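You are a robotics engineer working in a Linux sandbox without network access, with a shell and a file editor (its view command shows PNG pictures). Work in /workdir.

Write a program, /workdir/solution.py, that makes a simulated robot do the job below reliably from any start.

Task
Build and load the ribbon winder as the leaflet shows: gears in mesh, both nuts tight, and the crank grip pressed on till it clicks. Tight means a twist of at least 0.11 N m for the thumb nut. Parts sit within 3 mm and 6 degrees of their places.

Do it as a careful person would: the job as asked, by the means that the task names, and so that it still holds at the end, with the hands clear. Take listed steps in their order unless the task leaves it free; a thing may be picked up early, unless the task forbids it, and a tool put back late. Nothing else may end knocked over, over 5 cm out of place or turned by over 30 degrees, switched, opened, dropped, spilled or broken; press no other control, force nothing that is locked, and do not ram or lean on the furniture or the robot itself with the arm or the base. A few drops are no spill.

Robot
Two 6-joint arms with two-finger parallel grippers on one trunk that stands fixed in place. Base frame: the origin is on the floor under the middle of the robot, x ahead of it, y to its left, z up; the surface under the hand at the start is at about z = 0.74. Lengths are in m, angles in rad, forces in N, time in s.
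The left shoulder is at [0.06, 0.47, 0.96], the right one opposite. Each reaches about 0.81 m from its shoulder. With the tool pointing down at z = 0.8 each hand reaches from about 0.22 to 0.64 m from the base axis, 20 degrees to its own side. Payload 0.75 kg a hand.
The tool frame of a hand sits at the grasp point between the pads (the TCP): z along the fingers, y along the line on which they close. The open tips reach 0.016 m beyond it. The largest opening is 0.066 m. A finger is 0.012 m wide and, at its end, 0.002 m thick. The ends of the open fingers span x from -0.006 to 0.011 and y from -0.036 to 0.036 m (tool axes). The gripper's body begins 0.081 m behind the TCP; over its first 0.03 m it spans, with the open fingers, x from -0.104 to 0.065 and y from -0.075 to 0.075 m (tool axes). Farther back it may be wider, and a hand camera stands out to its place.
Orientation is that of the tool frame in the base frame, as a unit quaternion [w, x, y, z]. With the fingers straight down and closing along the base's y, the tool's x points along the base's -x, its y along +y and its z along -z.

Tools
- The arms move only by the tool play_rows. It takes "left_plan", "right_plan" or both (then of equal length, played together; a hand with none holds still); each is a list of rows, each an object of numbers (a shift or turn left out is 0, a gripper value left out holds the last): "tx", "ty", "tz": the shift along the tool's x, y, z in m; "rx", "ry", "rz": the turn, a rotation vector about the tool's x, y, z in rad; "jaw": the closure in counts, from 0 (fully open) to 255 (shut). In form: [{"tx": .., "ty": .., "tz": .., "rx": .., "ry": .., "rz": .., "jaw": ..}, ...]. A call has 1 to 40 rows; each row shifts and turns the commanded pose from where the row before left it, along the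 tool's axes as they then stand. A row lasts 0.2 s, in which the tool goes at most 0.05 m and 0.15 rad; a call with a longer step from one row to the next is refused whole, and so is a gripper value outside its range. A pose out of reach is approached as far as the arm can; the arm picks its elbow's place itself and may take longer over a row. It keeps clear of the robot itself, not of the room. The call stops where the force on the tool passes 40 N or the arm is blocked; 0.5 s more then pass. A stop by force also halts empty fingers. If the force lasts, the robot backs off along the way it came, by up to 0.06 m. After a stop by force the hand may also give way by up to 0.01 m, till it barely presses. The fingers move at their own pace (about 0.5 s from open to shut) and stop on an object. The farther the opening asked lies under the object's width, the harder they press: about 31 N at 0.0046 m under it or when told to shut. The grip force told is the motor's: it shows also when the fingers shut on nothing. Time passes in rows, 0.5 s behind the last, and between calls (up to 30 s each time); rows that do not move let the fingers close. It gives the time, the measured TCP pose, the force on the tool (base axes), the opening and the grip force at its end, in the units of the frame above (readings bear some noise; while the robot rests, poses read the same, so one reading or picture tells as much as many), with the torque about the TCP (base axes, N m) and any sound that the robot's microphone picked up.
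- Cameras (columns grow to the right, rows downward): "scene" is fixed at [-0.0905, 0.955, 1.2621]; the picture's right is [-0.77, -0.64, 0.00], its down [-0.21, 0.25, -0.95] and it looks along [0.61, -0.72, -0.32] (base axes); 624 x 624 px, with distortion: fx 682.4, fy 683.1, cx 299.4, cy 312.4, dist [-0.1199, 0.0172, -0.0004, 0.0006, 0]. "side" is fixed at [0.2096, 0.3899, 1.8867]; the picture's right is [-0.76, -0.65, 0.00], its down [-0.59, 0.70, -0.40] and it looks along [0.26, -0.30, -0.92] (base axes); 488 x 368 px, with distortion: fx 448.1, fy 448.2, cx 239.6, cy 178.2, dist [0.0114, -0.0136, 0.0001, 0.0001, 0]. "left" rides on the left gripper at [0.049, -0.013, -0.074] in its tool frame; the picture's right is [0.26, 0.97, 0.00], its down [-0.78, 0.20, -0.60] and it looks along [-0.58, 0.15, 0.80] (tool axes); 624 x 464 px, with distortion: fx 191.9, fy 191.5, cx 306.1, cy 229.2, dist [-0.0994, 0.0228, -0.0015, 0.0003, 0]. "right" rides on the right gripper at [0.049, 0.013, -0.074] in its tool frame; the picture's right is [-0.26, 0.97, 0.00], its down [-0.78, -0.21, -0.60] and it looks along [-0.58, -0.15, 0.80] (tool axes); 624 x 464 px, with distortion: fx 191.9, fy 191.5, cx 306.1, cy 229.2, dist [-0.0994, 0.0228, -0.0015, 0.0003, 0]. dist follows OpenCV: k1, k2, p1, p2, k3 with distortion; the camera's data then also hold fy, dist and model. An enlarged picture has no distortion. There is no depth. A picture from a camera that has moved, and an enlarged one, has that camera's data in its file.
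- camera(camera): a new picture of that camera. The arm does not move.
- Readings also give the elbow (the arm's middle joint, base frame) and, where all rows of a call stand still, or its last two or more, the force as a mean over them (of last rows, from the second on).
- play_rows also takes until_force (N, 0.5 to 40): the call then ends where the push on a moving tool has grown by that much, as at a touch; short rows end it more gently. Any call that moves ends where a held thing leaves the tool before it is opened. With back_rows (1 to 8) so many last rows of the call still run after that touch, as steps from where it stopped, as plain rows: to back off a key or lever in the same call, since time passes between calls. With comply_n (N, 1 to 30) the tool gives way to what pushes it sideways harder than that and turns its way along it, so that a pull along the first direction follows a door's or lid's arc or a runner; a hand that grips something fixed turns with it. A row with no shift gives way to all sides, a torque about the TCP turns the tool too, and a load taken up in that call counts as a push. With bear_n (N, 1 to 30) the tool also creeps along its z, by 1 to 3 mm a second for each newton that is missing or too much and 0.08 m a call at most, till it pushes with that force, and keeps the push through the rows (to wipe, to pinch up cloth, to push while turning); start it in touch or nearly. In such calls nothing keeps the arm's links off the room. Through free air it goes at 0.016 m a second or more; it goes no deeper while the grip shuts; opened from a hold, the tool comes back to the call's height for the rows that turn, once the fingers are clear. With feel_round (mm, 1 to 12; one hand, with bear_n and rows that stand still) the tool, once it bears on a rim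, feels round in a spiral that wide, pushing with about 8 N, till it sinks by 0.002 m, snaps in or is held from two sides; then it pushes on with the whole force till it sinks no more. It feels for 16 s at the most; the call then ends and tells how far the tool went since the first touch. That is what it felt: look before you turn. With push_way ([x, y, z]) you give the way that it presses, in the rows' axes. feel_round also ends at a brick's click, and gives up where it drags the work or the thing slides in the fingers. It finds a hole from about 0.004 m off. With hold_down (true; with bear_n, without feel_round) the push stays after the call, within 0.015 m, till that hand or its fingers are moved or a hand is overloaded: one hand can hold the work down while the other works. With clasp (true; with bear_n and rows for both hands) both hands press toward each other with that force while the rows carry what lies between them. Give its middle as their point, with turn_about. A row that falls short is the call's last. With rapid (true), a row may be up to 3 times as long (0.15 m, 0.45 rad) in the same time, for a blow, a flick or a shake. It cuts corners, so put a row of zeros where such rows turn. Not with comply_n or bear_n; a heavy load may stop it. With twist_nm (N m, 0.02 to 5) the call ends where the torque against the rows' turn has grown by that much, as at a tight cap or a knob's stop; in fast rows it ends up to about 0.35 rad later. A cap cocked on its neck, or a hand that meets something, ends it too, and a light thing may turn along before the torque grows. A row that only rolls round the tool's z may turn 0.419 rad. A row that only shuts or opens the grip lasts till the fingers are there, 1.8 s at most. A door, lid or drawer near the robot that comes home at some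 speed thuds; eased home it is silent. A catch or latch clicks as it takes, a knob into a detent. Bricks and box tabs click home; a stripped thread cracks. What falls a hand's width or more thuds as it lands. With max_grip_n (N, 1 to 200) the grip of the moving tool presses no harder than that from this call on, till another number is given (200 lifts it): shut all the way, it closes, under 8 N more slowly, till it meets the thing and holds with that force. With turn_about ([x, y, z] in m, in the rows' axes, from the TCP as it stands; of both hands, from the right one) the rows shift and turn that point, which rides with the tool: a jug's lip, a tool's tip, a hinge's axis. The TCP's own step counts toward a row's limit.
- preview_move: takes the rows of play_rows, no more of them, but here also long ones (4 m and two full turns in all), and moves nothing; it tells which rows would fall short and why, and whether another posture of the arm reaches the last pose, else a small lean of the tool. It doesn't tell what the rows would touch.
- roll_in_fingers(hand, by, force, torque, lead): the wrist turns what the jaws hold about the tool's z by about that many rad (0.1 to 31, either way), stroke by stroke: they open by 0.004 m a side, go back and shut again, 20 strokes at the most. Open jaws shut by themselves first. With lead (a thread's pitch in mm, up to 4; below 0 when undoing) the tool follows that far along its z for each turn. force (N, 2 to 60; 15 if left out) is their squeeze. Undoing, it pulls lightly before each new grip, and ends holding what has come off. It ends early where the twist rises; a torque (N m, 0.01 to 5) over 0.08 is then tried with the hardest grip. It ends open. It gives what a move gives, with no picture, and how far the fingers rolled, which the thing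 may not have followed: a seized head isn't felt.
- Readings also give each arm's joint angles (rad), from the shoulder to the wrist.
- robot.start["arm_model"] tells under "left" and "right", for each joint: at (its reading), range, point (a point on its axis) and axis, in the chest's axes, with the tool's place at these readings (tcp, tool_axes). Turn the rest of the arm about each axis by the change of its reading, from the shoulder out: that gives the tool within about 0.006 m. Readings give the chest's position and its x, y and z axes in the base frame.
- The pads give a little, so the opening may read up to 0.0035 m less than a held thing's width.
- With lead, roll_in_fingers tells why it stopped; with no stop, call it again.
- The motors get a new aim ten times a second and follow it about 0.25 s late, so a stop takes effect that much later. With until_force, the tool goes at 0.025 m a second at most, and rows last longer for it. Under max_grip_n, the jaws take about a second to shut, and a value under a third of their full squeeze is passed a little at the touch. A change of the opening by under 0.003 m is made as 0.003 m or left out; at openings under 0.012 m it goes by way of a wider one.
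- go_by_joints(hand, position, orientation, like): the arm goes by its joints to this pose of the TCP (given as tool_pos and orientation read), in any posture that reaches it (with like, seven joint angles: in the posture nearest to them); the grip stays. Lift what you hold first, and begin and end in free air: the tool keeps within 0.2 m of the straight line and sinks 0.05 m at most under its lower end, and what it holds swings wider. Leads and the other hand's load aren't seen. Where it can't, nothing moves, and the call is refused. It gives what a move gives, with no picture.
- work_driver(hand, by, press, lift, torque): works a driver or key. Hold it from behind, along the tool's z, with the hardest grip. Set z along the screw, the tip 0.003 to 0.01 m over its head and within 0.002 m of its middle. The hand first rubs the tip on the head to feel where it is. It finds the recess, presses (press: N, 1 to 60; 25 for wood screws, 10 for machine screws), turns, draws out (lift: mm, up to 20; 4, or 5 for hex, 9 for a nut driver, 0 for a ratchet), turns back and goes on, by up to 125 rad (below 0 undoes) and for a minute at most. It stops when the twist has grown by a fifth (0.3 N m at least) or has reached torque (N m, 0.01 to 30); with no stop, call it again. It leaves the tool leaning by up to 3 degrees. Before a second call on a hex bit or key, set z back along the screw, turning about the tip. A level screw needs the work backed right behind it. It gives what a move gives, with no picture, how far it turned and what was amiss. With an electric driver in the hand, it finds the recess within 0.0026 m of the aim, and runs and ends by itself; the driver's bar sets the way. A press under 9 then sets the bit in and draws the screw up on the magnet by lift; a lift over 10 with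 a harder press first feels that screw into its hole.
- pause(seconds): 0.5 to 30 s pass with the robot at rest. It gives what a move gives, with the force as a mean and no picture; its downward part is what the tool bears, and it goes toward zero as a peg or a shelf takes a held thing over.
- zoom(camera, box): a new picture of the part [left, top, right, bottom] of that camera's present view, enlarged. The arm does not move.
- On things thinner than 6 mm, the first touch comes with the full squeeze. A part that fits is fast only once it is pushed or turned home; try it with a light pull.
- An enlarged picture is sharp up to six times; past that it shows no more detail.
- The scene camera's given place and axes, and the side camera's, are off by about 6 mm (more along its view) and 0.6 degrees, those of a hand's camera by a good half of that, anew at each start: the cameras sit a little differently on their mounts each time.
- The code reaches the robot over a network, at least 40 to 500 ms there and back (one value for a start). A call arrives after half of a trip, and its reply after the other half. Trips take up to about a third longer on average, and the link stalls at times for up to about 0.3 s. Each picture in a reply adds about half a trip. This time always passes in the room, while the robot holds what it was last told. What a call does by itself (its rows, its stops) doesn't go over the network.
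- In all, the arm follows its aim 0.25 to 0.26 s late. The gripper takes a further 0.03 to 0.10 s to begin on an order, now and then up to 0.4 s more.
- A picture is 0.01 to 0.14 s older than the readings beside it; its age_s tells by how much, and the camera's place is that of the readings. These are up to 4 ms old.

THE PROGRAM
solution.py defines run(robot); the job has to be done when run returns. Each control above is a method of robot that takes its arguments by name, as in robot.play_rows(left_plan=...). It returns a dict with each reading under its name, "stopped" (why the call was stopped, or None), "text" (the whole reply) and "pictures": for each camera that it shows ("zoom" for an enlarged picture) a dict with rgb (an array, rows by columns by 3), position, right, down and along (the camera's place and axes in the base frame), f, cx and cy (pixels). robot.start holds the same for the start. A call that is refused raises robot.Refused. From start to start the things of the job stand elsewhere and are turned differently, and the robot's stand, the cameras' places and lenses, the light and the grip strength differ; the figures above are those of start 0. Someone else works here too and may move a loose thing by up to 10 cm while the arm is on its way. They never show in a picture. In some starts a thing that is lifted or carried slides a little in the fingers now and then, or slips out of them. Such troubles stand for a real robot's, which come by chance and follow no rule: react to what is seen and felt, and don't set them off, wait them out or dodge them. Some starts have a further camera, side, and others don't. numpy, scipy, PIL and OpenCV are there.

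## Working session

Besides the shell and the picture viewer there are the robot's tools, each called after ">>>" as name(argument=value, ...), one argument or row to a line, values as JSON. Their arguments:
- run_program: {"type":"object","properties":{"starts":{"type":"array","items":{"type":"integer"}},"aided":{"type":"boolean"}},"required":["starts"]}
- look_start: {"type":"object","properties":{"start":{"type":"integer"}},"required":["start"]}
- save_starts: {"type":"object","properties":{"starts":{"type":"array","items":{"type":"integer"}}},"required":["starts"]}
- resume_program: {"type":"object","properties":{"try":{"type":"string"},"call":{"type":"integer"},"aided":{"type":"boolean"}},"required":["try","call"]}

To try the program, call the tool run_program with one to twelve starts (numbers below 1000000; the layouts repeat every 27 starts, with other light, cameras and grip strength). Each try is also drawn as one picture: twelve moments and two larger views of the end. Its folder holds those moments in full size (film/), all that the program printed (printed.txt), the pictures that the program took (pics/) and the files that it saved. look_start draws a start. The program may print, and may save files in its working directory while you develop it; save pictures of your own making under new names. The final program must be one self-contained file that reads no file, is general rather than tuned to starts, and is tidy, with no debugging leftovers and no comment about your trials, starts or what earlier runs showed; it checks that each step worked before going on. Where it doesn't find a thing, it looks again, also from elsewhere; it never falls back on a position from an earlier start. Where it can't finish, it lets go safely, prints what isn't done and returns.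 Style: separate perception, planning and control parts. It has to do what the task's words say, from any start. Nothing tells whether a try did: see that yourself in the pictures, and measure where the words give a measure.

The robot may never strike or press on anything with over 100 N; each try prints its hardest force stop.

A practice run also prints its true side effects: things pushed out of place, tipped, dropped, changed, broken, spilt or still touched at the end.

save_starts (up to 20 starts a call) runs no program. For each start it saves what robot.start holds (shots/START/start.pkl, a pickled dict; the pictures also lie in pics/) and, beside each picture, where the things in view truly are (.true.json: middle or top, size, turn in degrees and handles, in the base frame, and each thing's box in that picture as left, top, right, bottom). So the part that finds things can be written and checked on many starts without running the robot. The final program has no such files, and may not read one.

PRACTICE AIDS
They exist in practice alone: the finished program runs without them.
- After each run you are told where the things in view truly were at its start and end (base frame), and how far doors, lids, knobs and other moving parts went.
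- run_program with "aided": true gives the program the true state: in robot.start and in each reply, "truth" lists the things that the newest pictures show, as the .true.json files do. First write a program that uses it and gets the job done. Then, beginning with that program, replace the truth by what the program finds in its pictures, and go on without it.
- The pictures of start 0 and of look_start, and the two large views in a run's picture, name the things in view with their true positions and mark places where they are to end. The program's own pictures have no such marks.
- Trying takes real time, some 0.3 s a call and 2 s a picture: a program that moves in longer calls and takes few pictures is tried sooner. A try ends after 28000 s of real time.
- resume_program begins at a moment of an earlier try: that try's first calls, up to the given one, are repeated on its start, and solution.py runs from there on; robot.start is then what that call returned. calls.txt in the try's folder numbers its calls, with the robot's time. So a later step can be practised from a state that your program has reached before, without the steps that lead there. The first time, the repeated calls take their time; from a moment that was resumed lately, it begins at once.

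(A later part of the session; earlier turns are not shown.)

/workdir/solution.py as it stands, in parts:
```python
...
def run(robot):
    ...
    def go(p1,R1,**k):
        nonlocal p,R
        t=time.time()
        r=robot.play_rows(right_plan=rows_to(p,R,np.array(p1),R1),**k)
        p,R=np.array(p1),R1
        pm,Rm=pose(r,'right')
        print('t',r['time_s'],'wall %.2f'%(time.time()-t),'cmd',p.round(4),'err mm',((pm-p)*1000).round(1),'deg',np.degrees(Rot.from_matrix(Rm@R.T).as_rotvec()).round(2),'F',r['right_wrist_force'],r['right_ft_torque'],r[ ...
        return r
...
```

```bash
mkdir -p /workdir/src /workdir/dev; cd /workdir; cat > dev/kin.py <<'EOF'
import numpy as np
from scipy.spatial.transform import Rotation
UP=np.array([0.,0,1])
def rot(v): return Rotation.from_rotvec(np.asarray(v,float)).as_matrix()
def rotvec(R): return Rotation.from_matrix(R).as_rotvec()
def rx(a): return rot([a,0,0])
def ry(a): return rot([0,a,0])
def rz(a): return rot([0,0,a])
def frame(R=np.eye(3),p=(0,0,0)):
    T=np.eye(4);T[:3,:3]=R;T[:3,3]=p;return T
def inv(T): return frame(T[:3,:3].T,-T[:3,:3].T@T[:3,3])
def app(T,P): return np.asarray(P)@T[:3,:3].T+T[:3,3]
def wrap(a): return (a+np.pi)%(2*np.pi)-np.pi
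SH={'left':np.array([0.06,0.47,0.96]),'right':np.array([0.06,-0.47,0.96])}
SG={'left':np.array([-1,1,1,-1,1,-1.]),'right':np.ones(6)}
LIM=np.array([[-3.05,3.05],[-1.81,1.22],[0.035,3.1],[-3.05,3.05],[-1.83,2.19],[-3.05,3.05]])
LH=0.1997
def chain(h,q):
    "q unmirrored; returns frames after each joint and tool"
    T=frame(rz(q[0]),SH[h]);F=[T]
    T=T@frame(ry(q[1]));F.append(T)
    T=T@frame(ry(q[2]),[0.06,0,0.3]);F.append(T)
    T=T@frame(rz(q[3]),[0,0,0.2]);F.append(T)
    T=T@frame(ry(q[4]),[0,0,0.1]);F.append(T)
    T=T@frame(rz(q[5]),[0,0,LH]);F.append(T)
    return F
def fk(h,q): return chain(h,q)[-1]
AX=[2,1,1,2,1,2]
def jac(h,q):
    F=chain(h,q);p=F[-1][:3,3]
    return np.array([np.r_[np.cross(f[:3,a],p-f[:3,3]),f[:3,a]] for f,a in zip(F,AX)]).T
def ik(h,T,near=None):
    w=T[:3,3]-LH*T[:3,2]-SH[h]
    q0=np.arctan2(w[1],w[0]);r=np.hypot(w[0],w[1]);d=np.linalg.norm(w)
    a,b=np.hypot(0.06,0.3),0.3;off=np.arctan2(0.06,0.3)
    c=(d*d-a*a-b*b)/(2*a*b)
    if abs(c)>1: return None
    e=np.arccos(c)
    q1=np.arctan2(r,w[2])-np.arctan2(b*np.sin(e),a+b*np.cos(e))-off
    q2=e+off
    M=(rz(q0)@ry(q1+q2)).T@T[:3,:3]
    q4=np.arccos(np.clip(M[2,2],-1,1));q3=np.arctan2(M[1,2],M[0,2]);q5=np.arctan2(M[2,1],-M[2,0])
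    c=[np.array([q0,q1,q2,q3,q4,q5]),np.array([q0,q1,q2,wrap(q3+np.pi),-q4,wrap(q5+np.pi)])]
    if near is None: return min(c,key=lambda q:abs(q[3]))
    return min(c,key=lambda q:abs(q[3]-near[3]))
def joints(r,h): return np.array(r[h+'_joint angles'])[[0,1,3,4,5,6]]*SG[h]
def read_pose(r,h):
    q=r[h+'_orientation'];return frame(Rotation.from_quat([q[1],q[2],q[3],q[0]]).as_matrix(),r[h+'_tool_pos'])
def tool(p,yaw,tilt=0.,roll=0.):
    return frame(rz(yaw)@ry(np.pi-tilt)@rz(roll),p)
def heading(h,p): return np.arctan2(p[1]-SH[h][1],p[0]-SH[h][0])
def row(A,B):
    D=inv(A)@B;v=rotvec(D[:3,:3])
    return dict(zip(('tx','ty','tz','rx','ry','rz'),map(float,np.r_[D[:3,3],v])))
class Arm:
    def __init__(s,robot,h):
        s.robot=robot;s.h=h;s.r=robot.start
        s.cmd=fk(h,np.array(robot.start['arm_model'][h]['at'])[[0,1,3,4,5,6]]*SG[h]) if 'arm_model' in robot.start else read_pose(robot.start,h)
    def play(s,poses,jaw=None,**k):
        for i in range(0,len(poses),40):
            rows=[]
            for T in poses[i:i+40]:
                rows.append(row(s.cmd,T));s.cmd=T
            if jaw is not None: rows[0]['jaw']=jaw
            s.r=s.robot.play_rows(**{s.h+'_plan':rows},**k)
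        return s.r
    def goq(s,q,rest=0,**k):
        q0=ik(s.h,s.cmd);n=1
        while True:
            P=[fk(s.h,q0+(q-q0)*t) for t in np.arange(1,n+1)/n]
            if all(np.linalg.norm((inv(a)@b)[:3,3])<0.04 and np.linalg.norm(rotvec((inv(a)@b)[:3,:3]))<0.14 for a,b in zip([s.cmd]+P,P)): break
            n+=1
        return s.play(P+[P[-1]]*rest,**k)
    def go(s,T,**k): return s.goq(ik(s.h,T),**k)
    def line(s,T,step=0.02,rest=0,**k):
        A=s.cmd;v=rotvec(A[:3,:3].T@T[:3,:3]);d=T[:3,3]-A[:3,3]
        n=int(max(1,np.ceil(np.linalg.norm(d)/step),np.ceil(np.linalg.norm(v)/0.14)))
        return s.play([frame(A[:3,:3]@rot(v*t),A[:3,3]+d*t) for t in np.arange(1,n+1)/n]+[T]*rest,**k)
    @property
    def T(s): return read_pose(s.r,s.h)
    @property
    def q(s): return joints(s.r,s.h)
class Logger:
    def __init__(s,robot):
        s._r=robot;s.start=robot.start;s.Refused=robot.Refused;s.log=[('start',{},robot.start)]
    def __getattr__(s,n):
        def f(**k):
            r=getattr(s._r,n)(**k);s.log.append((n,k,r));return r
        return f
    def note(s,*a): s.log.append(('note',a,None))
    def dump(s):
        import pickle;pickle.dump(s.log,open('log.pkl','wb'))
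EOF
python3 - <<'EOF'
import sys; sys.path.insert(0,'/workdir/dev')
from kin import *
import pickle
for i in range(3):
    s=pickle.load(open(f'/workdir/shots/{i}/start.pkl','rb'))
    for h in ('left','right'):
        m=s['arm_model'][h]; q=np.array(m['at'])[[0,1,3,4,5,6]]*SG[h]
        T=fk(h,q); print((T[:3,3]-[0,0,.96]-m['tcp']).round(4), np.abs(T[:3,:3].T-np.array(m['tool_axes'])).max().round(4), (ik(h,T)-q).round(6), (T[:3,3]-read_pose(s,h)[:3,3]).round(4))
print(tool([0,0,0],0,0.3).round(2))
EOF
cat > dev/e2.py <<'EOF'
def run(robot):
    robot=Logger(robot)
    rng=np.random.default_rng(1)
    try:
        for h,sg in (('right',-1),('left',1)):
            A=Arm(robot,h);B=Arm(robot,'left' if h=='right' else 'right')
            if h=='right': B.go(tool([0.3,0.5,1.0],0))
            n=0
            while n<24:
                p=np.array([rng.uniform(0.36,0.6),sg*rng.uniform(0.0,0.4),rng.uniform(0.88,1.0)])
                tgt=np.array([0.55,sg*rng.uniform(0,0.25),0.75])
                yaw=heading(h,p)+rng.uniform(-.3,.3);tilt=rng.uniform(-0.1,0.6)
                T=tool(p,yaw,tilt,rng.uniform(-1.2,1.2))
                q=ik(h,T)
                if q is None or q[2]<0.45 or q[4]<0.5 or (q<LIM[:,0]).any() or (q>LIM[:,1]).any(): continue
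                A.goq(q,rest=1);robot.note(h,A.cmd);robot.camera(camera=h);n+=1
            A.go(tool([0.3,sg*0.5,1.0],0))
            if h=='right': Bc=B.cmd
            for j in range(1):
                robot.zoom(camera=h,box=[200,110,420,274])
                A.play([A.cmd]*5,jaw=255);robot.camera(camera=h);robot.zoom(camera=h,box=[200,110,420,274]);A.play([A.cmd]*5,jaw=0)
            if h=='right':
                B.go(Arm(robot,'left').cmd)
    finally: robot.dump()
EOF
cat dev/kin.py dev/e2.py > solution.py
```

```text
[0.0002 0.0003 0.0001] 0.0009 [ 0. -0.  0.  0. -0.  0.] [ 0.0003  0.0004 -0.0001]
[ 0.0002  0.0003 -0.    ] 0.0008 [ 0.  0. -0.  0. -0.  0.] [0.0002 0.0002 0.0001]
[ 0.0002 -0.0003 -0.0001] 0.0008 [-0. -0. -0. -0.  0. -0.] [ 0.0001 -0.0004 -0.0002]
[ 0.0001  0.0004 -0.0001] 0.0009 [-0.  0.  0. -0. -0. -0.] [ 0.0002  0.0003 -0.0002]
[ 0.0002 -0.0002  0.    ] 0.0009 [-0. -0.  0. -0.  0. -0.] [ 0.0004 -0.0004  0.    ]
[ 0.0002  0.0004 -0.0001] 0.0007 [ 0.  0. -0.  0.  0.  0.] [ 0.0001  0.0001 -0.0001]
[[-0.96  0.    0.3   0.  ]
 [ 0.    1.    0.    0.  ]
 [-0.3   0.   -0.96  0.  ]
 [ 0.    0.    0.    1.  ]]
```

>>> run_program(
  starts=[1,6],
  aided=true,
)

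```text
start 1: the program ran to its end; ended at 158 s after 110 calls; force stops 0; side effects: none; picture: runs/004_start1/film.png
truly, at the start (base frame, m): winder base middle [0.545, 0.011, 0.783], turned -114.0 degrees; large gear middle [0.615, -0.205, 0.766], turned -90.0 degrees; small gear middle [0.62, -0.31, 0.763], turned -90.0 degrees; geared spindle middle [0.62, 0.248, 0.785], turned -88.0 degrees; empty core middle [0.532, 0.243, 0.766], turned -96.0 degrees; top flange middle [0.616, 0.353, 0.76], turned -88.0 degrees; supply roll middle [0.537, 0.33, 0.766], turned -104.0 degrees; thumb nut middle [0.44, -0.257, 0.76], turned -3.0 degrees; thumb nut middle [0.532, -0.26, 0.76], turned -123.0 degrees; crank grip middle [0.385, -0.268, 0.747], turned -176.0 degrees; gear board middle [0.555, -0.25, 0.747], turned -90.0 degrees; spool board middle [0.553, 0.296, 0.747], turned -88.0 degrees
truly, at the end (base frame, m): winder base middle [0.545, 0.011, 0.783], turned -114.0 degrees; large gear middle [0.615, -0.205, 0.766], turned -90.0 degrees; small gear middle [0.62, -0.31, 0.763], turned -90.0 degrees; geared spindle middle [0.62, 0.248, 0.785], turned -88.0 degrees; empty core middle [0.532, 0.243, 0.766], turned -96.0 degrees; top flange middle [0.616, 0.353, 0.76], turned -88.0 degrees; supply roll middle [0.537, 0.33, 0.766], turned -104.0 degrees; thumb nut middle [0.44, -0.257, 0.76], turned -3.0 degrees; thumb nut middle [0.532, -0.26, 0.76], turned -123.0 degrees; crank grip middle [0.385, -0.268, 0.747], turned -176.0 degrees; hair clip box middle [0.31, -0.655, 0.756], turned -90.0 degrees; shipping label middle [0.415, -0.7, 0.815], turned -90.0 degrees; satin petal box middle [0.21, -0.655, 0.755], turned -91.0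 degrees; label feeder middle [0.441, -0.7, 0.777], turned -90.0 degrees; spool board middle [0.553, 0.296, 0.747], turned -88.0 degrees; gear board middle [0.555, -0.25, 0.747], turned -90.0 degrees

start 6: the program ran to its end; ended at 189 s after 110 calls; force stops 0; side effects: none; picture: runs/004_start6/film.png
truly, at the start (base frame, m): winder base middle [0.546, 0.012, 0.783], turned 118.0 degrees; large gear middle [0.613, -0.189, 0.766], turned 132.0 degrees; small gear middle [0.617, -0.29, 0.763], turned -167.0 degrees; geared spindle middle [0.597, 0.23, 0.785], turned 20.0 degrees; empty core middle [0.495, 0.265, 0.766], turned -17.0 degrees; top flange middle [0.62, 0.345, 0.76], turned -90.0 degrees; supply roll middle [0.495, 0.345, 0.766], turned -90.0 degrees; thumb nut middle [0.716, -0.331, 0.747], turned 29.0 degrees; thumb nut middle [0.536, -0.283, 0.76], turned 63.0 degrees; crank grip middle [0.419, -0.297, 0.758], turned 162.0 degrees; spool board middle [0.555, 0.29, 0.747], turned -90.0 degrees; gear board middle [0.555, -0.25, 0.747], turned -90.0 degrees
truly, at the end (base frame, m): winder base middle [0.546, 0.012, 0.783], turned 118.0 degrees; large gear middle [0.613, -0.189, 0.766], turned 132.0 degrees; small gear middle [0.617, -0.29, 0.763], turned -167.0 degrees; geared spindle middle [0.597, 0.23, 0.785], turned 20.0 degrees; empty core middle [0.495, 0.265, 0.766], turned -17.0 degrees; top flange middle [0.62, 0.345, 0.76], turned -90.0 degrees; supply roll middle [0.495, 0.345, 0.766], turned -90.0 degrees; thumb nut middle [0.716, -0.331, 0.747], turned 29.0 degrees; thumb nut middle [0.536, -0.283, 0.76], turned 63.0 degrees; crank grip middle [0.419, -0.297, 0.758], turned 162.0 degrees; hair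 clip box middle [0.31, -0.655, 0.756], turned -90.0 degrees; shipping label middle [0.415, -0.7, 0.815], turned -90.0 degrees; satin petal box middle [0.21, -0.655, 0.755], turned -91.0 degrees; label feeder middle [0.441, -0.7, 0.777], turned -90.0 degrees; spool board middle [0.555, 0.29, 0.747], turned -90.0 degrees; gear board middle [0.555, -0.25, 0.747], turned -90.0 degrees
```

```bash
cd /workdir; ls runs; du -sh runs; df -h . | tail -1
```

```text
002_start0
003_start0
004_start1
004_start6
169M	runs
/dev/vda        252G  1.6G   80G   2% /
```

```bash
cd /workdir; ls -l --time-style=full-iso runs/004_start1 runs/004_start6 | head -20; cat > dev/sheet.py <<'EOF'
import sys, pickle, numpy as np, cv2
def sheet(ims,out,cols=3,scale=1.0,labels=None):
    h=max(i.shape[0] for i in ims);w=max(i.shape[1] for i in ims)
    rows=(len(ims)+cols-1)//cols
    W=np.zeros((rows*h,cols*w,3),np.uint8)
    for k,i in enumerate(ims):
        i=np.ascontiguousarray(i).copy()
        if labels: cv2.putText(i,str(labels[k]),(5,20),cv2.FONT_HERSHEY_SIMPLEX,0.6,(255,0,255),2)
        W[k//cols*h:k//cols*h+i.shape[0],k%cols*w:k%cols*w+i.shape[1]]=i
    if scale!=1: W=cv2.resize(W,None,fx=scale,fy=scale,interpolation=cv2.INTER_AREA if scale<1 else cv2.INTER_CUBIC)
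    cv2.imwrite(out,W[...,::-1])
def pics(path):
    L=pickle.load(open(path+'/log.pkl','rb'))
    return [(i,list(r['pictures'].values())[0]) for i,(n,k,r) in enumerate(L) if n in('camera','zoom')]
EOF
python3 - <<'EOF'
import sys; sys.path.insert(0,'/workdir/dev')
from sheet import *
P=pics('/workdir/runs/004_start1')
sheet([p['rgb'] for i,p in P[:12]],'/tmp/a.png',4,0.75,[i for i,p in P[:12]])
sheet([p['rgb'] for i,p in P[24:27]+P[51:54]],'/tmp/b.png',3,1)
EOF
```

```text
runs/004_start1:
total 50620
-rw-r--r-- 1 agent agent     2067 1970-01-01 00:00:00.000000000 +0000 calls.txt
drwxr-xr-x 2 agent agent     4096 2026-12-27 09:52:31.164042310 +0000 film
-rw-r--r-- 1 agent agent  1072719 1970-01-01 00:00:00.000000000 +0000 film.png
-rw-r--r-- 1 agent agent 50740271 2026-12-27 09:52:17.292042933 +0000 log.pkl
drwxr-xr-x 2 agent agent     4096 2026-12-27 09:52:14.624677945 +0000 pics
-rw-r--r-- 1 agent agent        0 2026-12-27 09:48:09.512054061 +0000 printed.txt
-rw-r--r-- 1 agent agent     5414 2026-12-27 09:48:09.027068868 +0000 solution.py

runs/004_start6:
total 50680
-rw-r--r-- 1 agent agent     2079 1970-01-01 00:00:00.000000000 +0000 calls.txt
drwxr-xr-x 2 agent agent     4096 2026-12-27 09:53:07.392040683 +0000 film
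-rw-r--r-- 1 agent agent  1131774 1970-01-01 00:00:00.000000000 +0000 film.png
-rw-r--r-- 1 agent agent 50738253 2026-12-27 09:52:52.836041337 +0000 log.pkl
drwxr-xr-x 2 agent agent     4096 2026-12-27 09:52:50.354834758 +0000 pics
-rw-r--r-- 1 agent agent        0 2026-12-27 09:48:09.612054056 +0000 printed.txt
-rw-r--r-- 1 agent agent     5414 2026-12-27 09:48:09.123917597 +0000 solution.py
```

View /tmp/a.png

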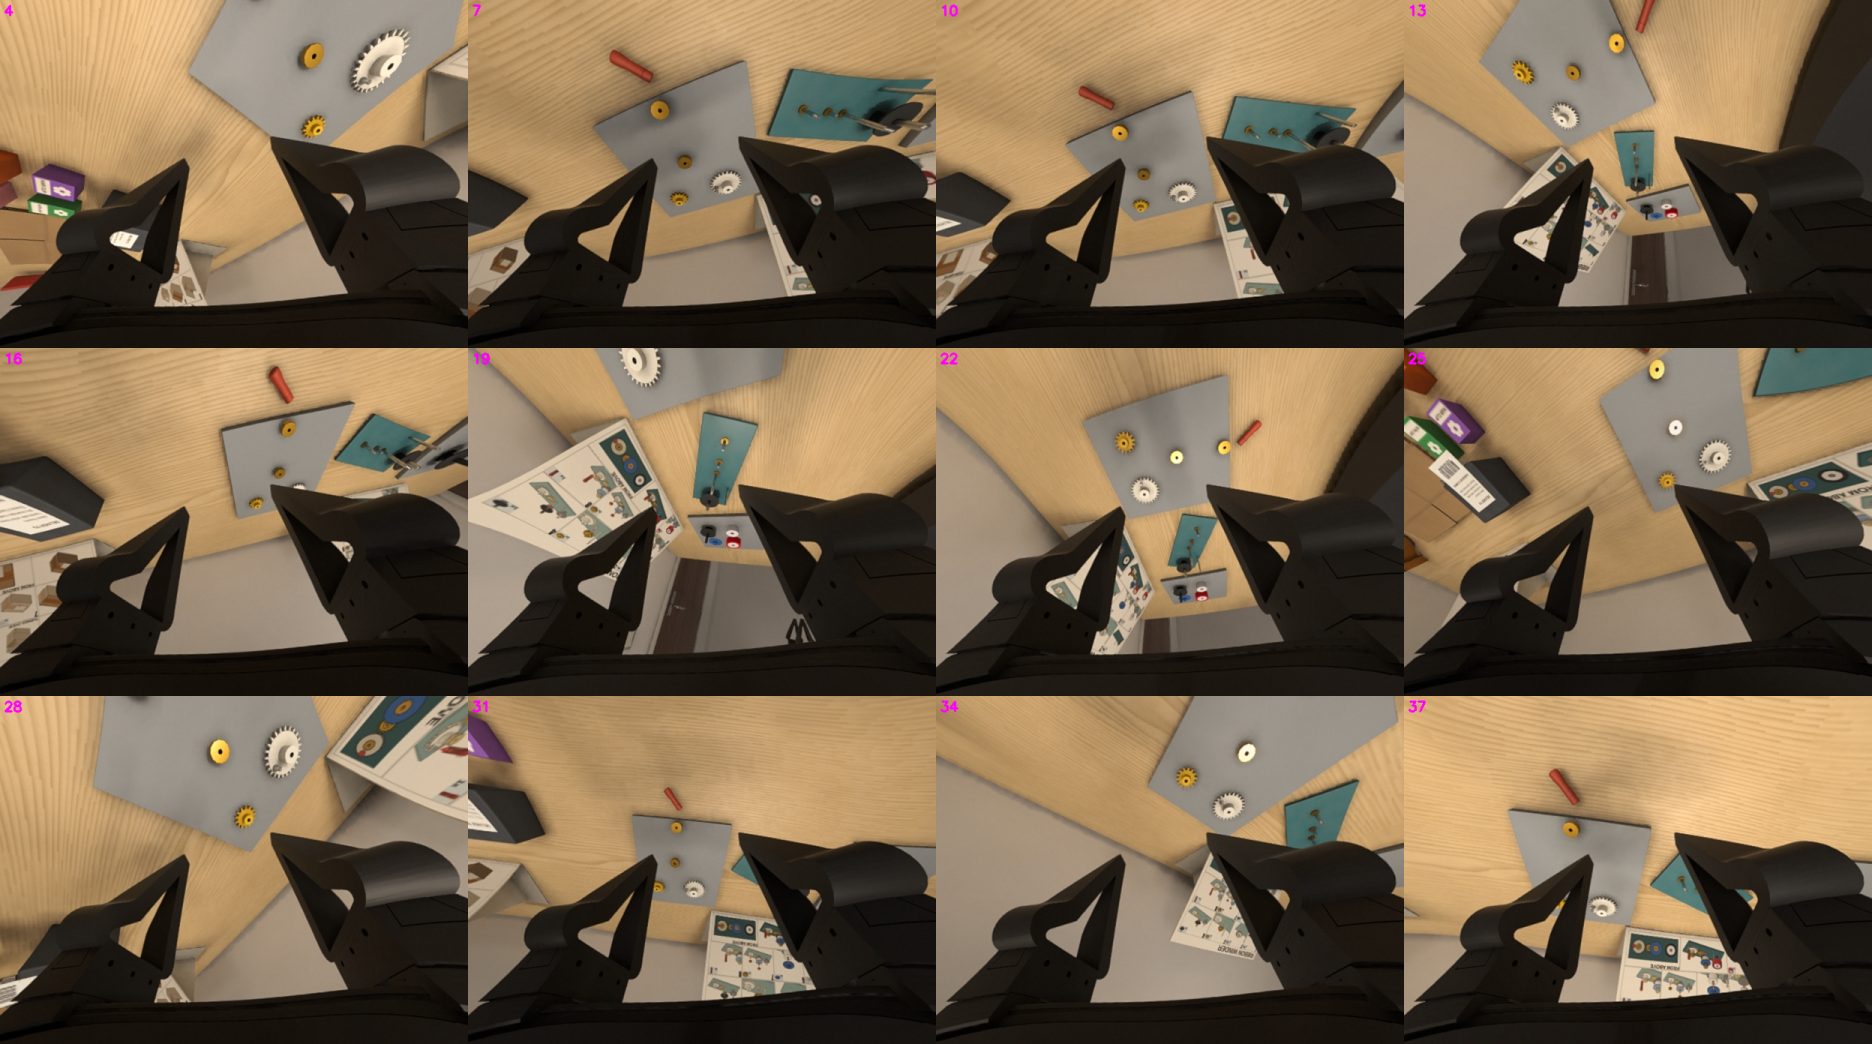

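View /tmp/b.png

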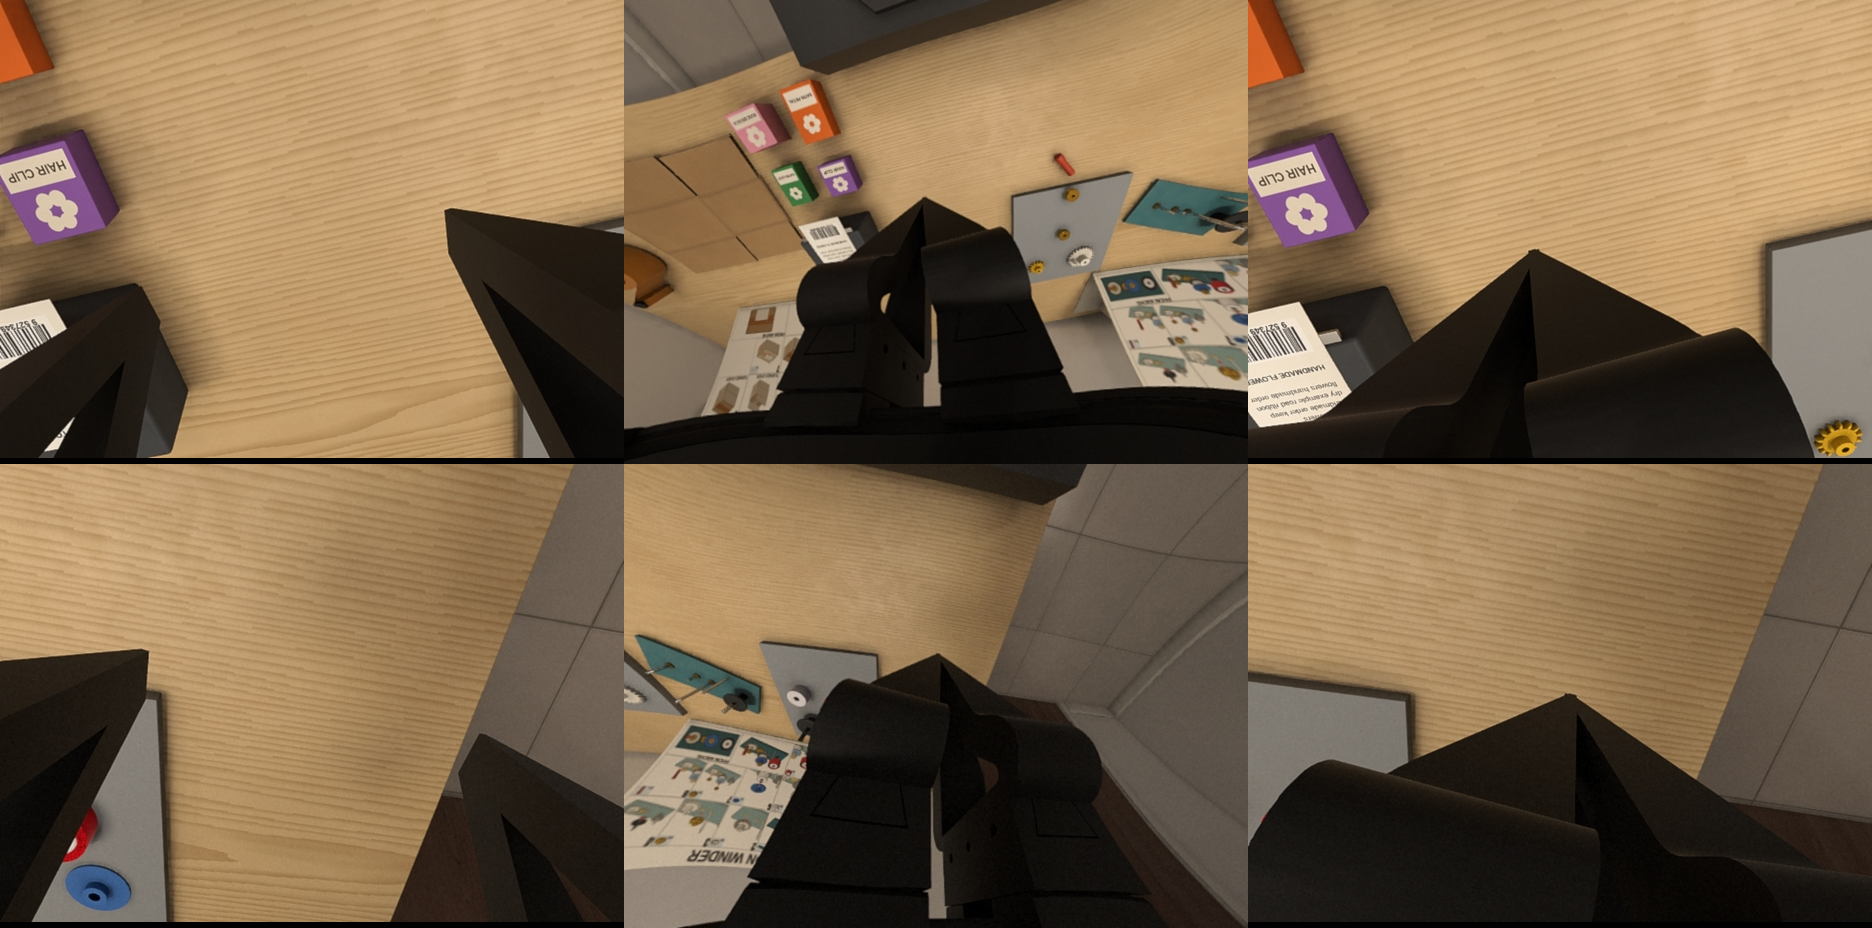

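```bash
cd /workdir; cat > dev/vis.py <<'EOF'
import numpy as np, cv2
from kin import *
from scipy.ndimage import map_coordinates, gaussian_filter1d
class View:
    def __init__(s,p):
        s.rgb=p['rgb'];s.img=p['rgb'].astype(np.float32)
        R=np.array([p['right'],p['down'],p['along']],float).T
        U,_,V=np.linalg.svd(R);s.T=frame(U@V,p['position'])
        s.f=np.array([p['f'],p.get('fy',p['f'])]);s.c=np.array([p['cx'],p['cy']]);s.dist=np.array(p.get('dist',np.zeros(5)),float)
    def proj(s,C):
        z=np.maximum(C[...,2],1e-4);x=C[...,0]/z;y=C[...,1]/z
        k1,k2,p1,p2,k3=s.dist;r=x*x+y*y;g=1+r*(k1+r*(k2+r*k3))
        return np.stack([x*g+2*p1*x*y+p2*(r+2*x*x),y*g+p1*(r+2*y*y)+2*p2*x*y],-1)*s.f+s.c
    def rays(s,uv):
        K=np.array([[s.f[0],0,s.c[0]],[0,s.f[1],s.c[1]],[0,0,1]])
        n=cv2.undistortPointsIter(np.asarray(uv,float).reshape(-1,1,2),K,s.dist,None,None,(3,40,1e-7))[:,0]
        return np.c_[n,np.ones(len(n))]
    def sample(s,uv,img=None):
        img=s.img if img is None else img
        sh=uv.shape[:-1];m=uv.reshape(sh[0],-1,2).astype(np.float32)
        o=cv2.remap(img,m[...,0],m[...,1],cv2.INTER_LINEAR,borderMode=cv2.BORDER_REPLICATE)
        return o.reshape(sh+img.shape[2:])
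def rect(a,b,z,n=25):
    C=np.array([[-a,-b,z],[a,-b,z],[a,b,z],[-a,b,z]]);P=[];D=[]
    for i in range(4):
        t=np.linspace(0.04,0.96,n)[:,None];P.append(C[i]+(C[(i+1)%4]-C[i])*t);d=C[(i+1)%4]-C[i];D.append(np.tile(d/np.linalg.norm(d),(n,1)))
    return np.vstack(P),np.vstack(D)
EOF
cat > dev/cal1.py <<'EOF'
import sys,pickle; sys.path.insert(0,'/workdir/dev')
from vis import *; from sheet import *
from scipy.optimize import least_squares
def edges(v,T,P,D,mask,rng,dark):
    C=app(inv(T),P);u=v.proj(C);t=v.proj(app(inv(T),P+D*1e-3))-u;t/=np.linalg.norm(t,axis=1)[:,None]+1e-12
    n=np.c_[-t[:,1],t[:,0]]
    o=v.proj(app(inv(T),P+np.cross(D,UP)*1e-3))-u; n*=np.sign((n*o).sum(1))[:,None]
    H,W=mask.shape
    ok=(C[:,2]>0.03)&(np.hypot(C[:,0],C[:,1])<2*C[:,2])&(u[:,0]>5)&(u[:,0]<W-5)&(u[:,1]>5)&(u[:,1]<H-5)
    s=np.arange(-rng-3,rng+3.01,0.5);uv=u[:,None]+n[:,None]*s[None,:,None]
    m=v.sample(uv,mask);col=v.sample(uv);dk=v.sample(uv,dark)
    g=np.linalg.norm(gaussian_filter1d(col,1.5,axis=1,order=1),axis=2)
    sc=np.zeros_like(m);sc[:,5:-5]=(m[:,:-10]-m[:,10:])
    sc=sc*g*np.exp(-0.5*(s/(rng*0.8))**2)
    k=np.clip(sc.argmax(1),2,len(s)-3);i=np.arange(len(k))
    ok&=sc[i,k]>1.5; ok&=dk[i,np.minimum(k+5,len(s)-1)]<0.3
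    a,b,c=g[i,k-1],g[i,k],g[i,k+1];d=np.clip(0.5*(a-c)/np.minimum(a-2*b+c,-1e-6),-1,1)
    return ok,u+n*(s[k]+0.5*d)[:,None],n
def masks(v):
    I=cv2.GaussianBlur(v.img,(0,0),0.7);R,G,B=I.transpose(2,0,1)+1
    teal=np.clip((np.log(G/R)-0.15)/0.15,0,1)
    grey=np.clip((np.log(B/R)+0.2)/0.1,0,1)*(1-teal)*np.clip((G-70)/20,0,1)
    dark=(I.max(2)<45).astype(np.uint8);dark=cv2.dilate(cv2.morphologyEx(dark,cv2.MORPH_OPEN,np.ones((9,9))),np.ones((5,5))).astype(np.float32)
    return teal.astype(np.float32),grey.astype(np.float32),dark
def load(path):
    L=pickle.load(open(path+'/log.pkl','rb'));th={}
    for n,k,r in L:
        if r and 'truth' in r:
            for t in r['truth']: th[t['name']]=t
    out=[]
    for i,(n,k,r) in enumerate(L):
        if n=='camera' and L[i-1][0]=='note':
            h=k['camera'];out.append(dict(h=h,v=View(r['pictures'][h]),q=joints(L[i-2][2],h),T=read_pose(L[i-2][2],h),cmd=L[i-1][1][1],r=L[i-2][2]))
    return th,out
if __name__=='__main__':
  for path in sys.argv[1:]:
    th,obs=load(path);ims=[]
    objs=[]
    for n,z,mi in(('gear board',.754,1),('spool board',.754,1),('winder base',.748,0)):
        t=th[n];F=frame(rz(np.radians(t['yaw'])),[*t['centre'][:2],0]);P,D=rect(t['size'][0]/2,t['size'][1]/2,z)
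        objs.append((app(F,P),D@F[:3,:3].T,mi))
    for o in obs:
        v=o['v'];M=masks(v);T=v.T.copy()
        for rng in(25,20,14,10,6,4,3,3):
            E=[edges(v,T,P,D,M[mi],rng,M[2]) for P,D,mi in objs]
            PP=np.vstack([P[e[0]] for (P,D,mi),e in zip(objs,E)]);U=np.vstack([e[1][e[0]] for e in E]);N=np.vstack([e[2][e[0]] for e in E])
            mk=lambda x:T@frame(rot(x[:3]),x[3:])
            def res(x): return np.r_[((v.proj(app(inv(mk(x)),PP))-U)*N).sum(1), (mk(x)[:3,3]-v.T[:3,3])*rng*10]
            s=least_squares(res,np.zeros(6),loss='cauchy',f_scale=rng/6,x_scale=[1,1,1,.2,.2,.2]);T=mk(s.x)
        o['E']=E;o['Tc']=T;o['n']=len(PP);o['rms']=np.median(np.abs(s.fun))
        print(o['h'],len(PP),'%.2f'%o['rms'],((T[:3,3]-v.T[:3,3])*1000).round(1),np.degrees(rotvec(T[:3,:3]@v.T[:3,:3].T)).round(2),o['q'].round(2))
        im=v.rgb.copy()
        for P,D,mi in objs:
            for u in v.proj(app(inv(T),P)):
                if abs(u).max()<1e4: cv2.circle(im,(int(round(u[0])),int(round(u[1]))),1,(255,0,255),-1)
        for u in U: cv2.circle(im,(int(round(u[0])),int(round(u[1]))),1,(0,255,0),-1)
        ims.append(im)
    sheet(ims[:48:4],'/tmp/a.png',4,0.75)
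    pickle.dump((th,[{k:(v if k!='v' else v) for k,v in o.items()} for o in obs]),open(path+'/cal.pkl','wb'))
EOF
python3 dev/cal1.py runs/004_start1
```

```text
right 47 0.05 [-4.   5.6  5.6] [-1.28  1.62  1.64] [ 0.22  0.27  1.83 -0.01  0.88  0.92]
right 174 0.17 [-5.5  1.1  5.7] [-1.71  1.16  1.57] [0.56 0.4  1.62 0.01 0.99 0.67]
right 152 0.21 [-4.5  0.8  5.8] [-1.77  0.94  1.48] [ 0.66  0.4   1.55 -0.01  1.09  0.79]
right 257 0.13 [ -2.4 -11.4   6. ] [-1.78  1.44  1.81] [ 0.63  0.19  1.58  0.05  1.1  -0.7 ]
right 200 0.20 [-7.4  0.5  3.5] [-1.26  1.73  1.89] [ 0.21 -0.18  2.26  0.09  0.64  0.1 ]
right 186 0.18 [  1.6 -10.    4.9] [-2.32  1.75  1.47] [ 0.69  0.47  1.22  0.01  1.02 -0.86]
right 260 0.16 [-1.9 -9.2  9. ] [-1.38  1.9   1.38] [ 0.38  0.63  0.9   0.01  1.57 -1.18]
right 102 0.18 [-6.9  4.5 10.1] [-1.17  1.52  1.32] [0.24 0.7  0.75 0.03 1.78 0.48]
right 65 0.05 [-2.8  7.3  6. ] [-1.74  1.99  1.71] [0.26 0.3  1.78 0.1  0.63 0.95]
right 116 0.08 [-4.4 -2.9 10.2] [-1.41  1.29  1.45] [0.69 0.32 1.38 0.   1.52 0.37]
right 136 0.97 [-67.9 -38.5 -61.3] [ 8.46 -6.59 -2.99] [ 0.28  0.34  1.4  -0.08  0.96 -0.48]
right 132 0.18 [-3.1 -0.9  7.6] [-2.05  1.19  1.46] [0.73 0.46 1.49 0.   1.19 0.36]
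right 219 0.16 [-7.2  0.5  5. ] [-1.41  1.33  1.85] [0.39 0.1  1.85 0.12 0.88 0.42]
right 258 0.15 [ 0.3 -9.6  8.9] [-1.72  1.82  1.68] [ 0.58  0.36  1.6  -0.    1.1  -0.86]
right 195 0.15 [-6.2  0.5  5.7] [-1.51  1.4   1.52] [ 0.43  0.08  1.84 -0.    1.05  0.47]
right 143 0.15 [-6.5 -6.1  6.8] [-1.76  1.44  1.54] [ 0.52  0.25  1.52 -0.01  1.16 -0.22]
right 199 0.20 [-4.2  2.7  2.7] [-2.38  0.19  1.4 ] [ 0.88  0.38  1.55 -0.04  0.9   1.28]
right 192 0.22 [-9.1 -4.3  4.6] [-1.15  1.5   1.81] [ 0.26  0.33  1.52  0.14  0.97 -0.34]
right 242 0.19 [-1.2 -9.8  3.9] [-2.    1.52  1.85] [ 0.7   0.1   2.08  0.01  0.53 -0.51]
right 117 0.21 [-2.8  3.3  8. ] [-1.52  1.66  1.43] [0.5  0.66 1.1  0.   1.26 0.89]
right 79 0.03 [-4.6  6.4  6.2] [-1.83  1.3   1.32] [ 0.4   0.72  0.8  -0.    1.45  1.18]
right 91 0.03 [-4.5 -3.9 10.4] [-0.95  2.37  1.67] [ 0.2  -0.05  1.96  0.04  1.09 -0.4 ]
right 185 0.21 [ -4.4 -10.2   2.1] [-2.06  0.75  1.43] [ 0.85  0.72  0.92 -0.07  1.08  0.03]
right 109 0.12 [-2.6  6.5 11.9] [-1.89  2.34  1.63] [0.29 0.16 2.02 0.05 0.9  0.49]
left 132 0.30 [-2.7  2.6  0.2] [-0.99 -0.44 -5.82] [-0.31  0.46  1.27 -0.02  1.5  -0.28]
left 210 0.20 [ 1.5  1.2 -1.8] [-0.07 -0.71 -5.58] [-0.62  0.42  1.58  0.    0.99  0.66]
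left 125 0.17 [-2.4  2.9 -2.8] [ 1.8  -1.68 -4.94] [-0.24  0.14  1.8  -0.12  0.78 -0.36]
left 82 0.13 [-2.8 -4.5  3.3] [ 2.17 -0.28 -4.73] [-0.26 -0.2   2.24 -0.01  0.78 -1.13]
left 120 0.03 [0.3 1.6 0.3] [-0.52 -0.09 -5.52] [-0.52  0.16  1.73 -0.01  1.23 -0.25]
left 94 0.13 [-0.1  1.8 -0.2] [-0.33 -0.09 -5.58] [-0.5   0.16  1.87 -0.01  1.09 -0.45]
left 164 0.10 [-1.6  1.5 -1.3] [ 1.22 -1.42 -5.32] [-0.62  0.3   1.42  0.08  1.06  0.59]
left 199 0.15 [-2.3  4.5 -2.5] [ 0.96 -1.48 -5.46] [-0.78  0.39  1.61  0.04  0.8  -1.25]
left 86 0.14 [-1.3  1.6 -0.1] [-0.55 -0.1  -5.65] [-0.46  0.4   1.55  0.    1.22 -0.4 ]
left 234 0.17 [-2.7  4.7 -2.8] [ 0.89 -2.53 -5.13] [-0.55  0.21  1.66 -0.21  0.86 -0.59]
left 139 0.24 [-0.1  1.2  2.2] [ 0.47 -0.43 -5.51] [-0.23 -0.13  2.05 -0.06  1.07 -0.12]
left 148 0.19 [ 5.5  1.5 -1.8] [ 0.07 -2.01 -5.41] [-0.76  0.58  1.14 -0.17  1.    1.08]
left 112 0.23 [1.  0.4 2.5] [-0.18  0.23 -5.29] [-0.2   0.44  1.46 -0.02  1.25 -0.26]
left 215 0.30 [-4.4  2.5 -3. ] [ 2.23 -2.44 -4.37] [-0.53  0.23  1.82  0.05  0.54 -0.2 ]
left 117 0.13 [ 1.  -1.8 -0.8] [ 0.49 -0.08 -5.54] [-0.37  0.82  0.66 -0.02  1.62 -0.59]
left 154 0.22 [ 2.8  2.1 -3. ] [-0.71 -0.35 -5.98] [-0.84  0.42  1.4  -0.02  1.25  0.93]
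left 218 0.16 [ 0.7  1.2 -3. ] [-0.68 -0.42 -5.8 ] [-0.65  0.35  1.52 -0.    1.24  0.66]
left 143 0.23 [0.2 1.3 1.3] [ 0.82 -0.71 -5.42] [-0.24  0.02  1.99 -0.08  0.92 -0.02]
left 218 0.24 [ 1.9  1.  -0.7] [ 1.09 -2.37 -4.93] [-0.48  0.4   1.69 -0.27  0.61  1.26]
left 130 0.14 [ 0.4  5.8 -2.1] [ 0.92 -1.3  -5.55] [-0.37  0.55  1.35 -0.03  0.9  -0.22]
left 202 0.18 [ 0.2  1.9 -2.2] [-0.14 -1.43 -5.61] [-0.62  0.47  1.34 -0.07  1.15  0.61]
left 90 0.21 [-6.1 -1.2 -1.1] [ 1.45 -1.08 -5.2 ] [-0.21  0.11  1.93  0.03  0.91 -0.76]
left 160 0.31 [-1.2  2.4  1.2] [ 1.51 -0.94 -5.3 ] [-0.2  -0.13  2.   -0.1   0.89 -0.46]
left 151 0.08 [ 0.3  2.3 -0.7] [-0.54 -0.22 -5.59] [-0.59  0.36  1.51 -0.    1.25 -0.02]
```

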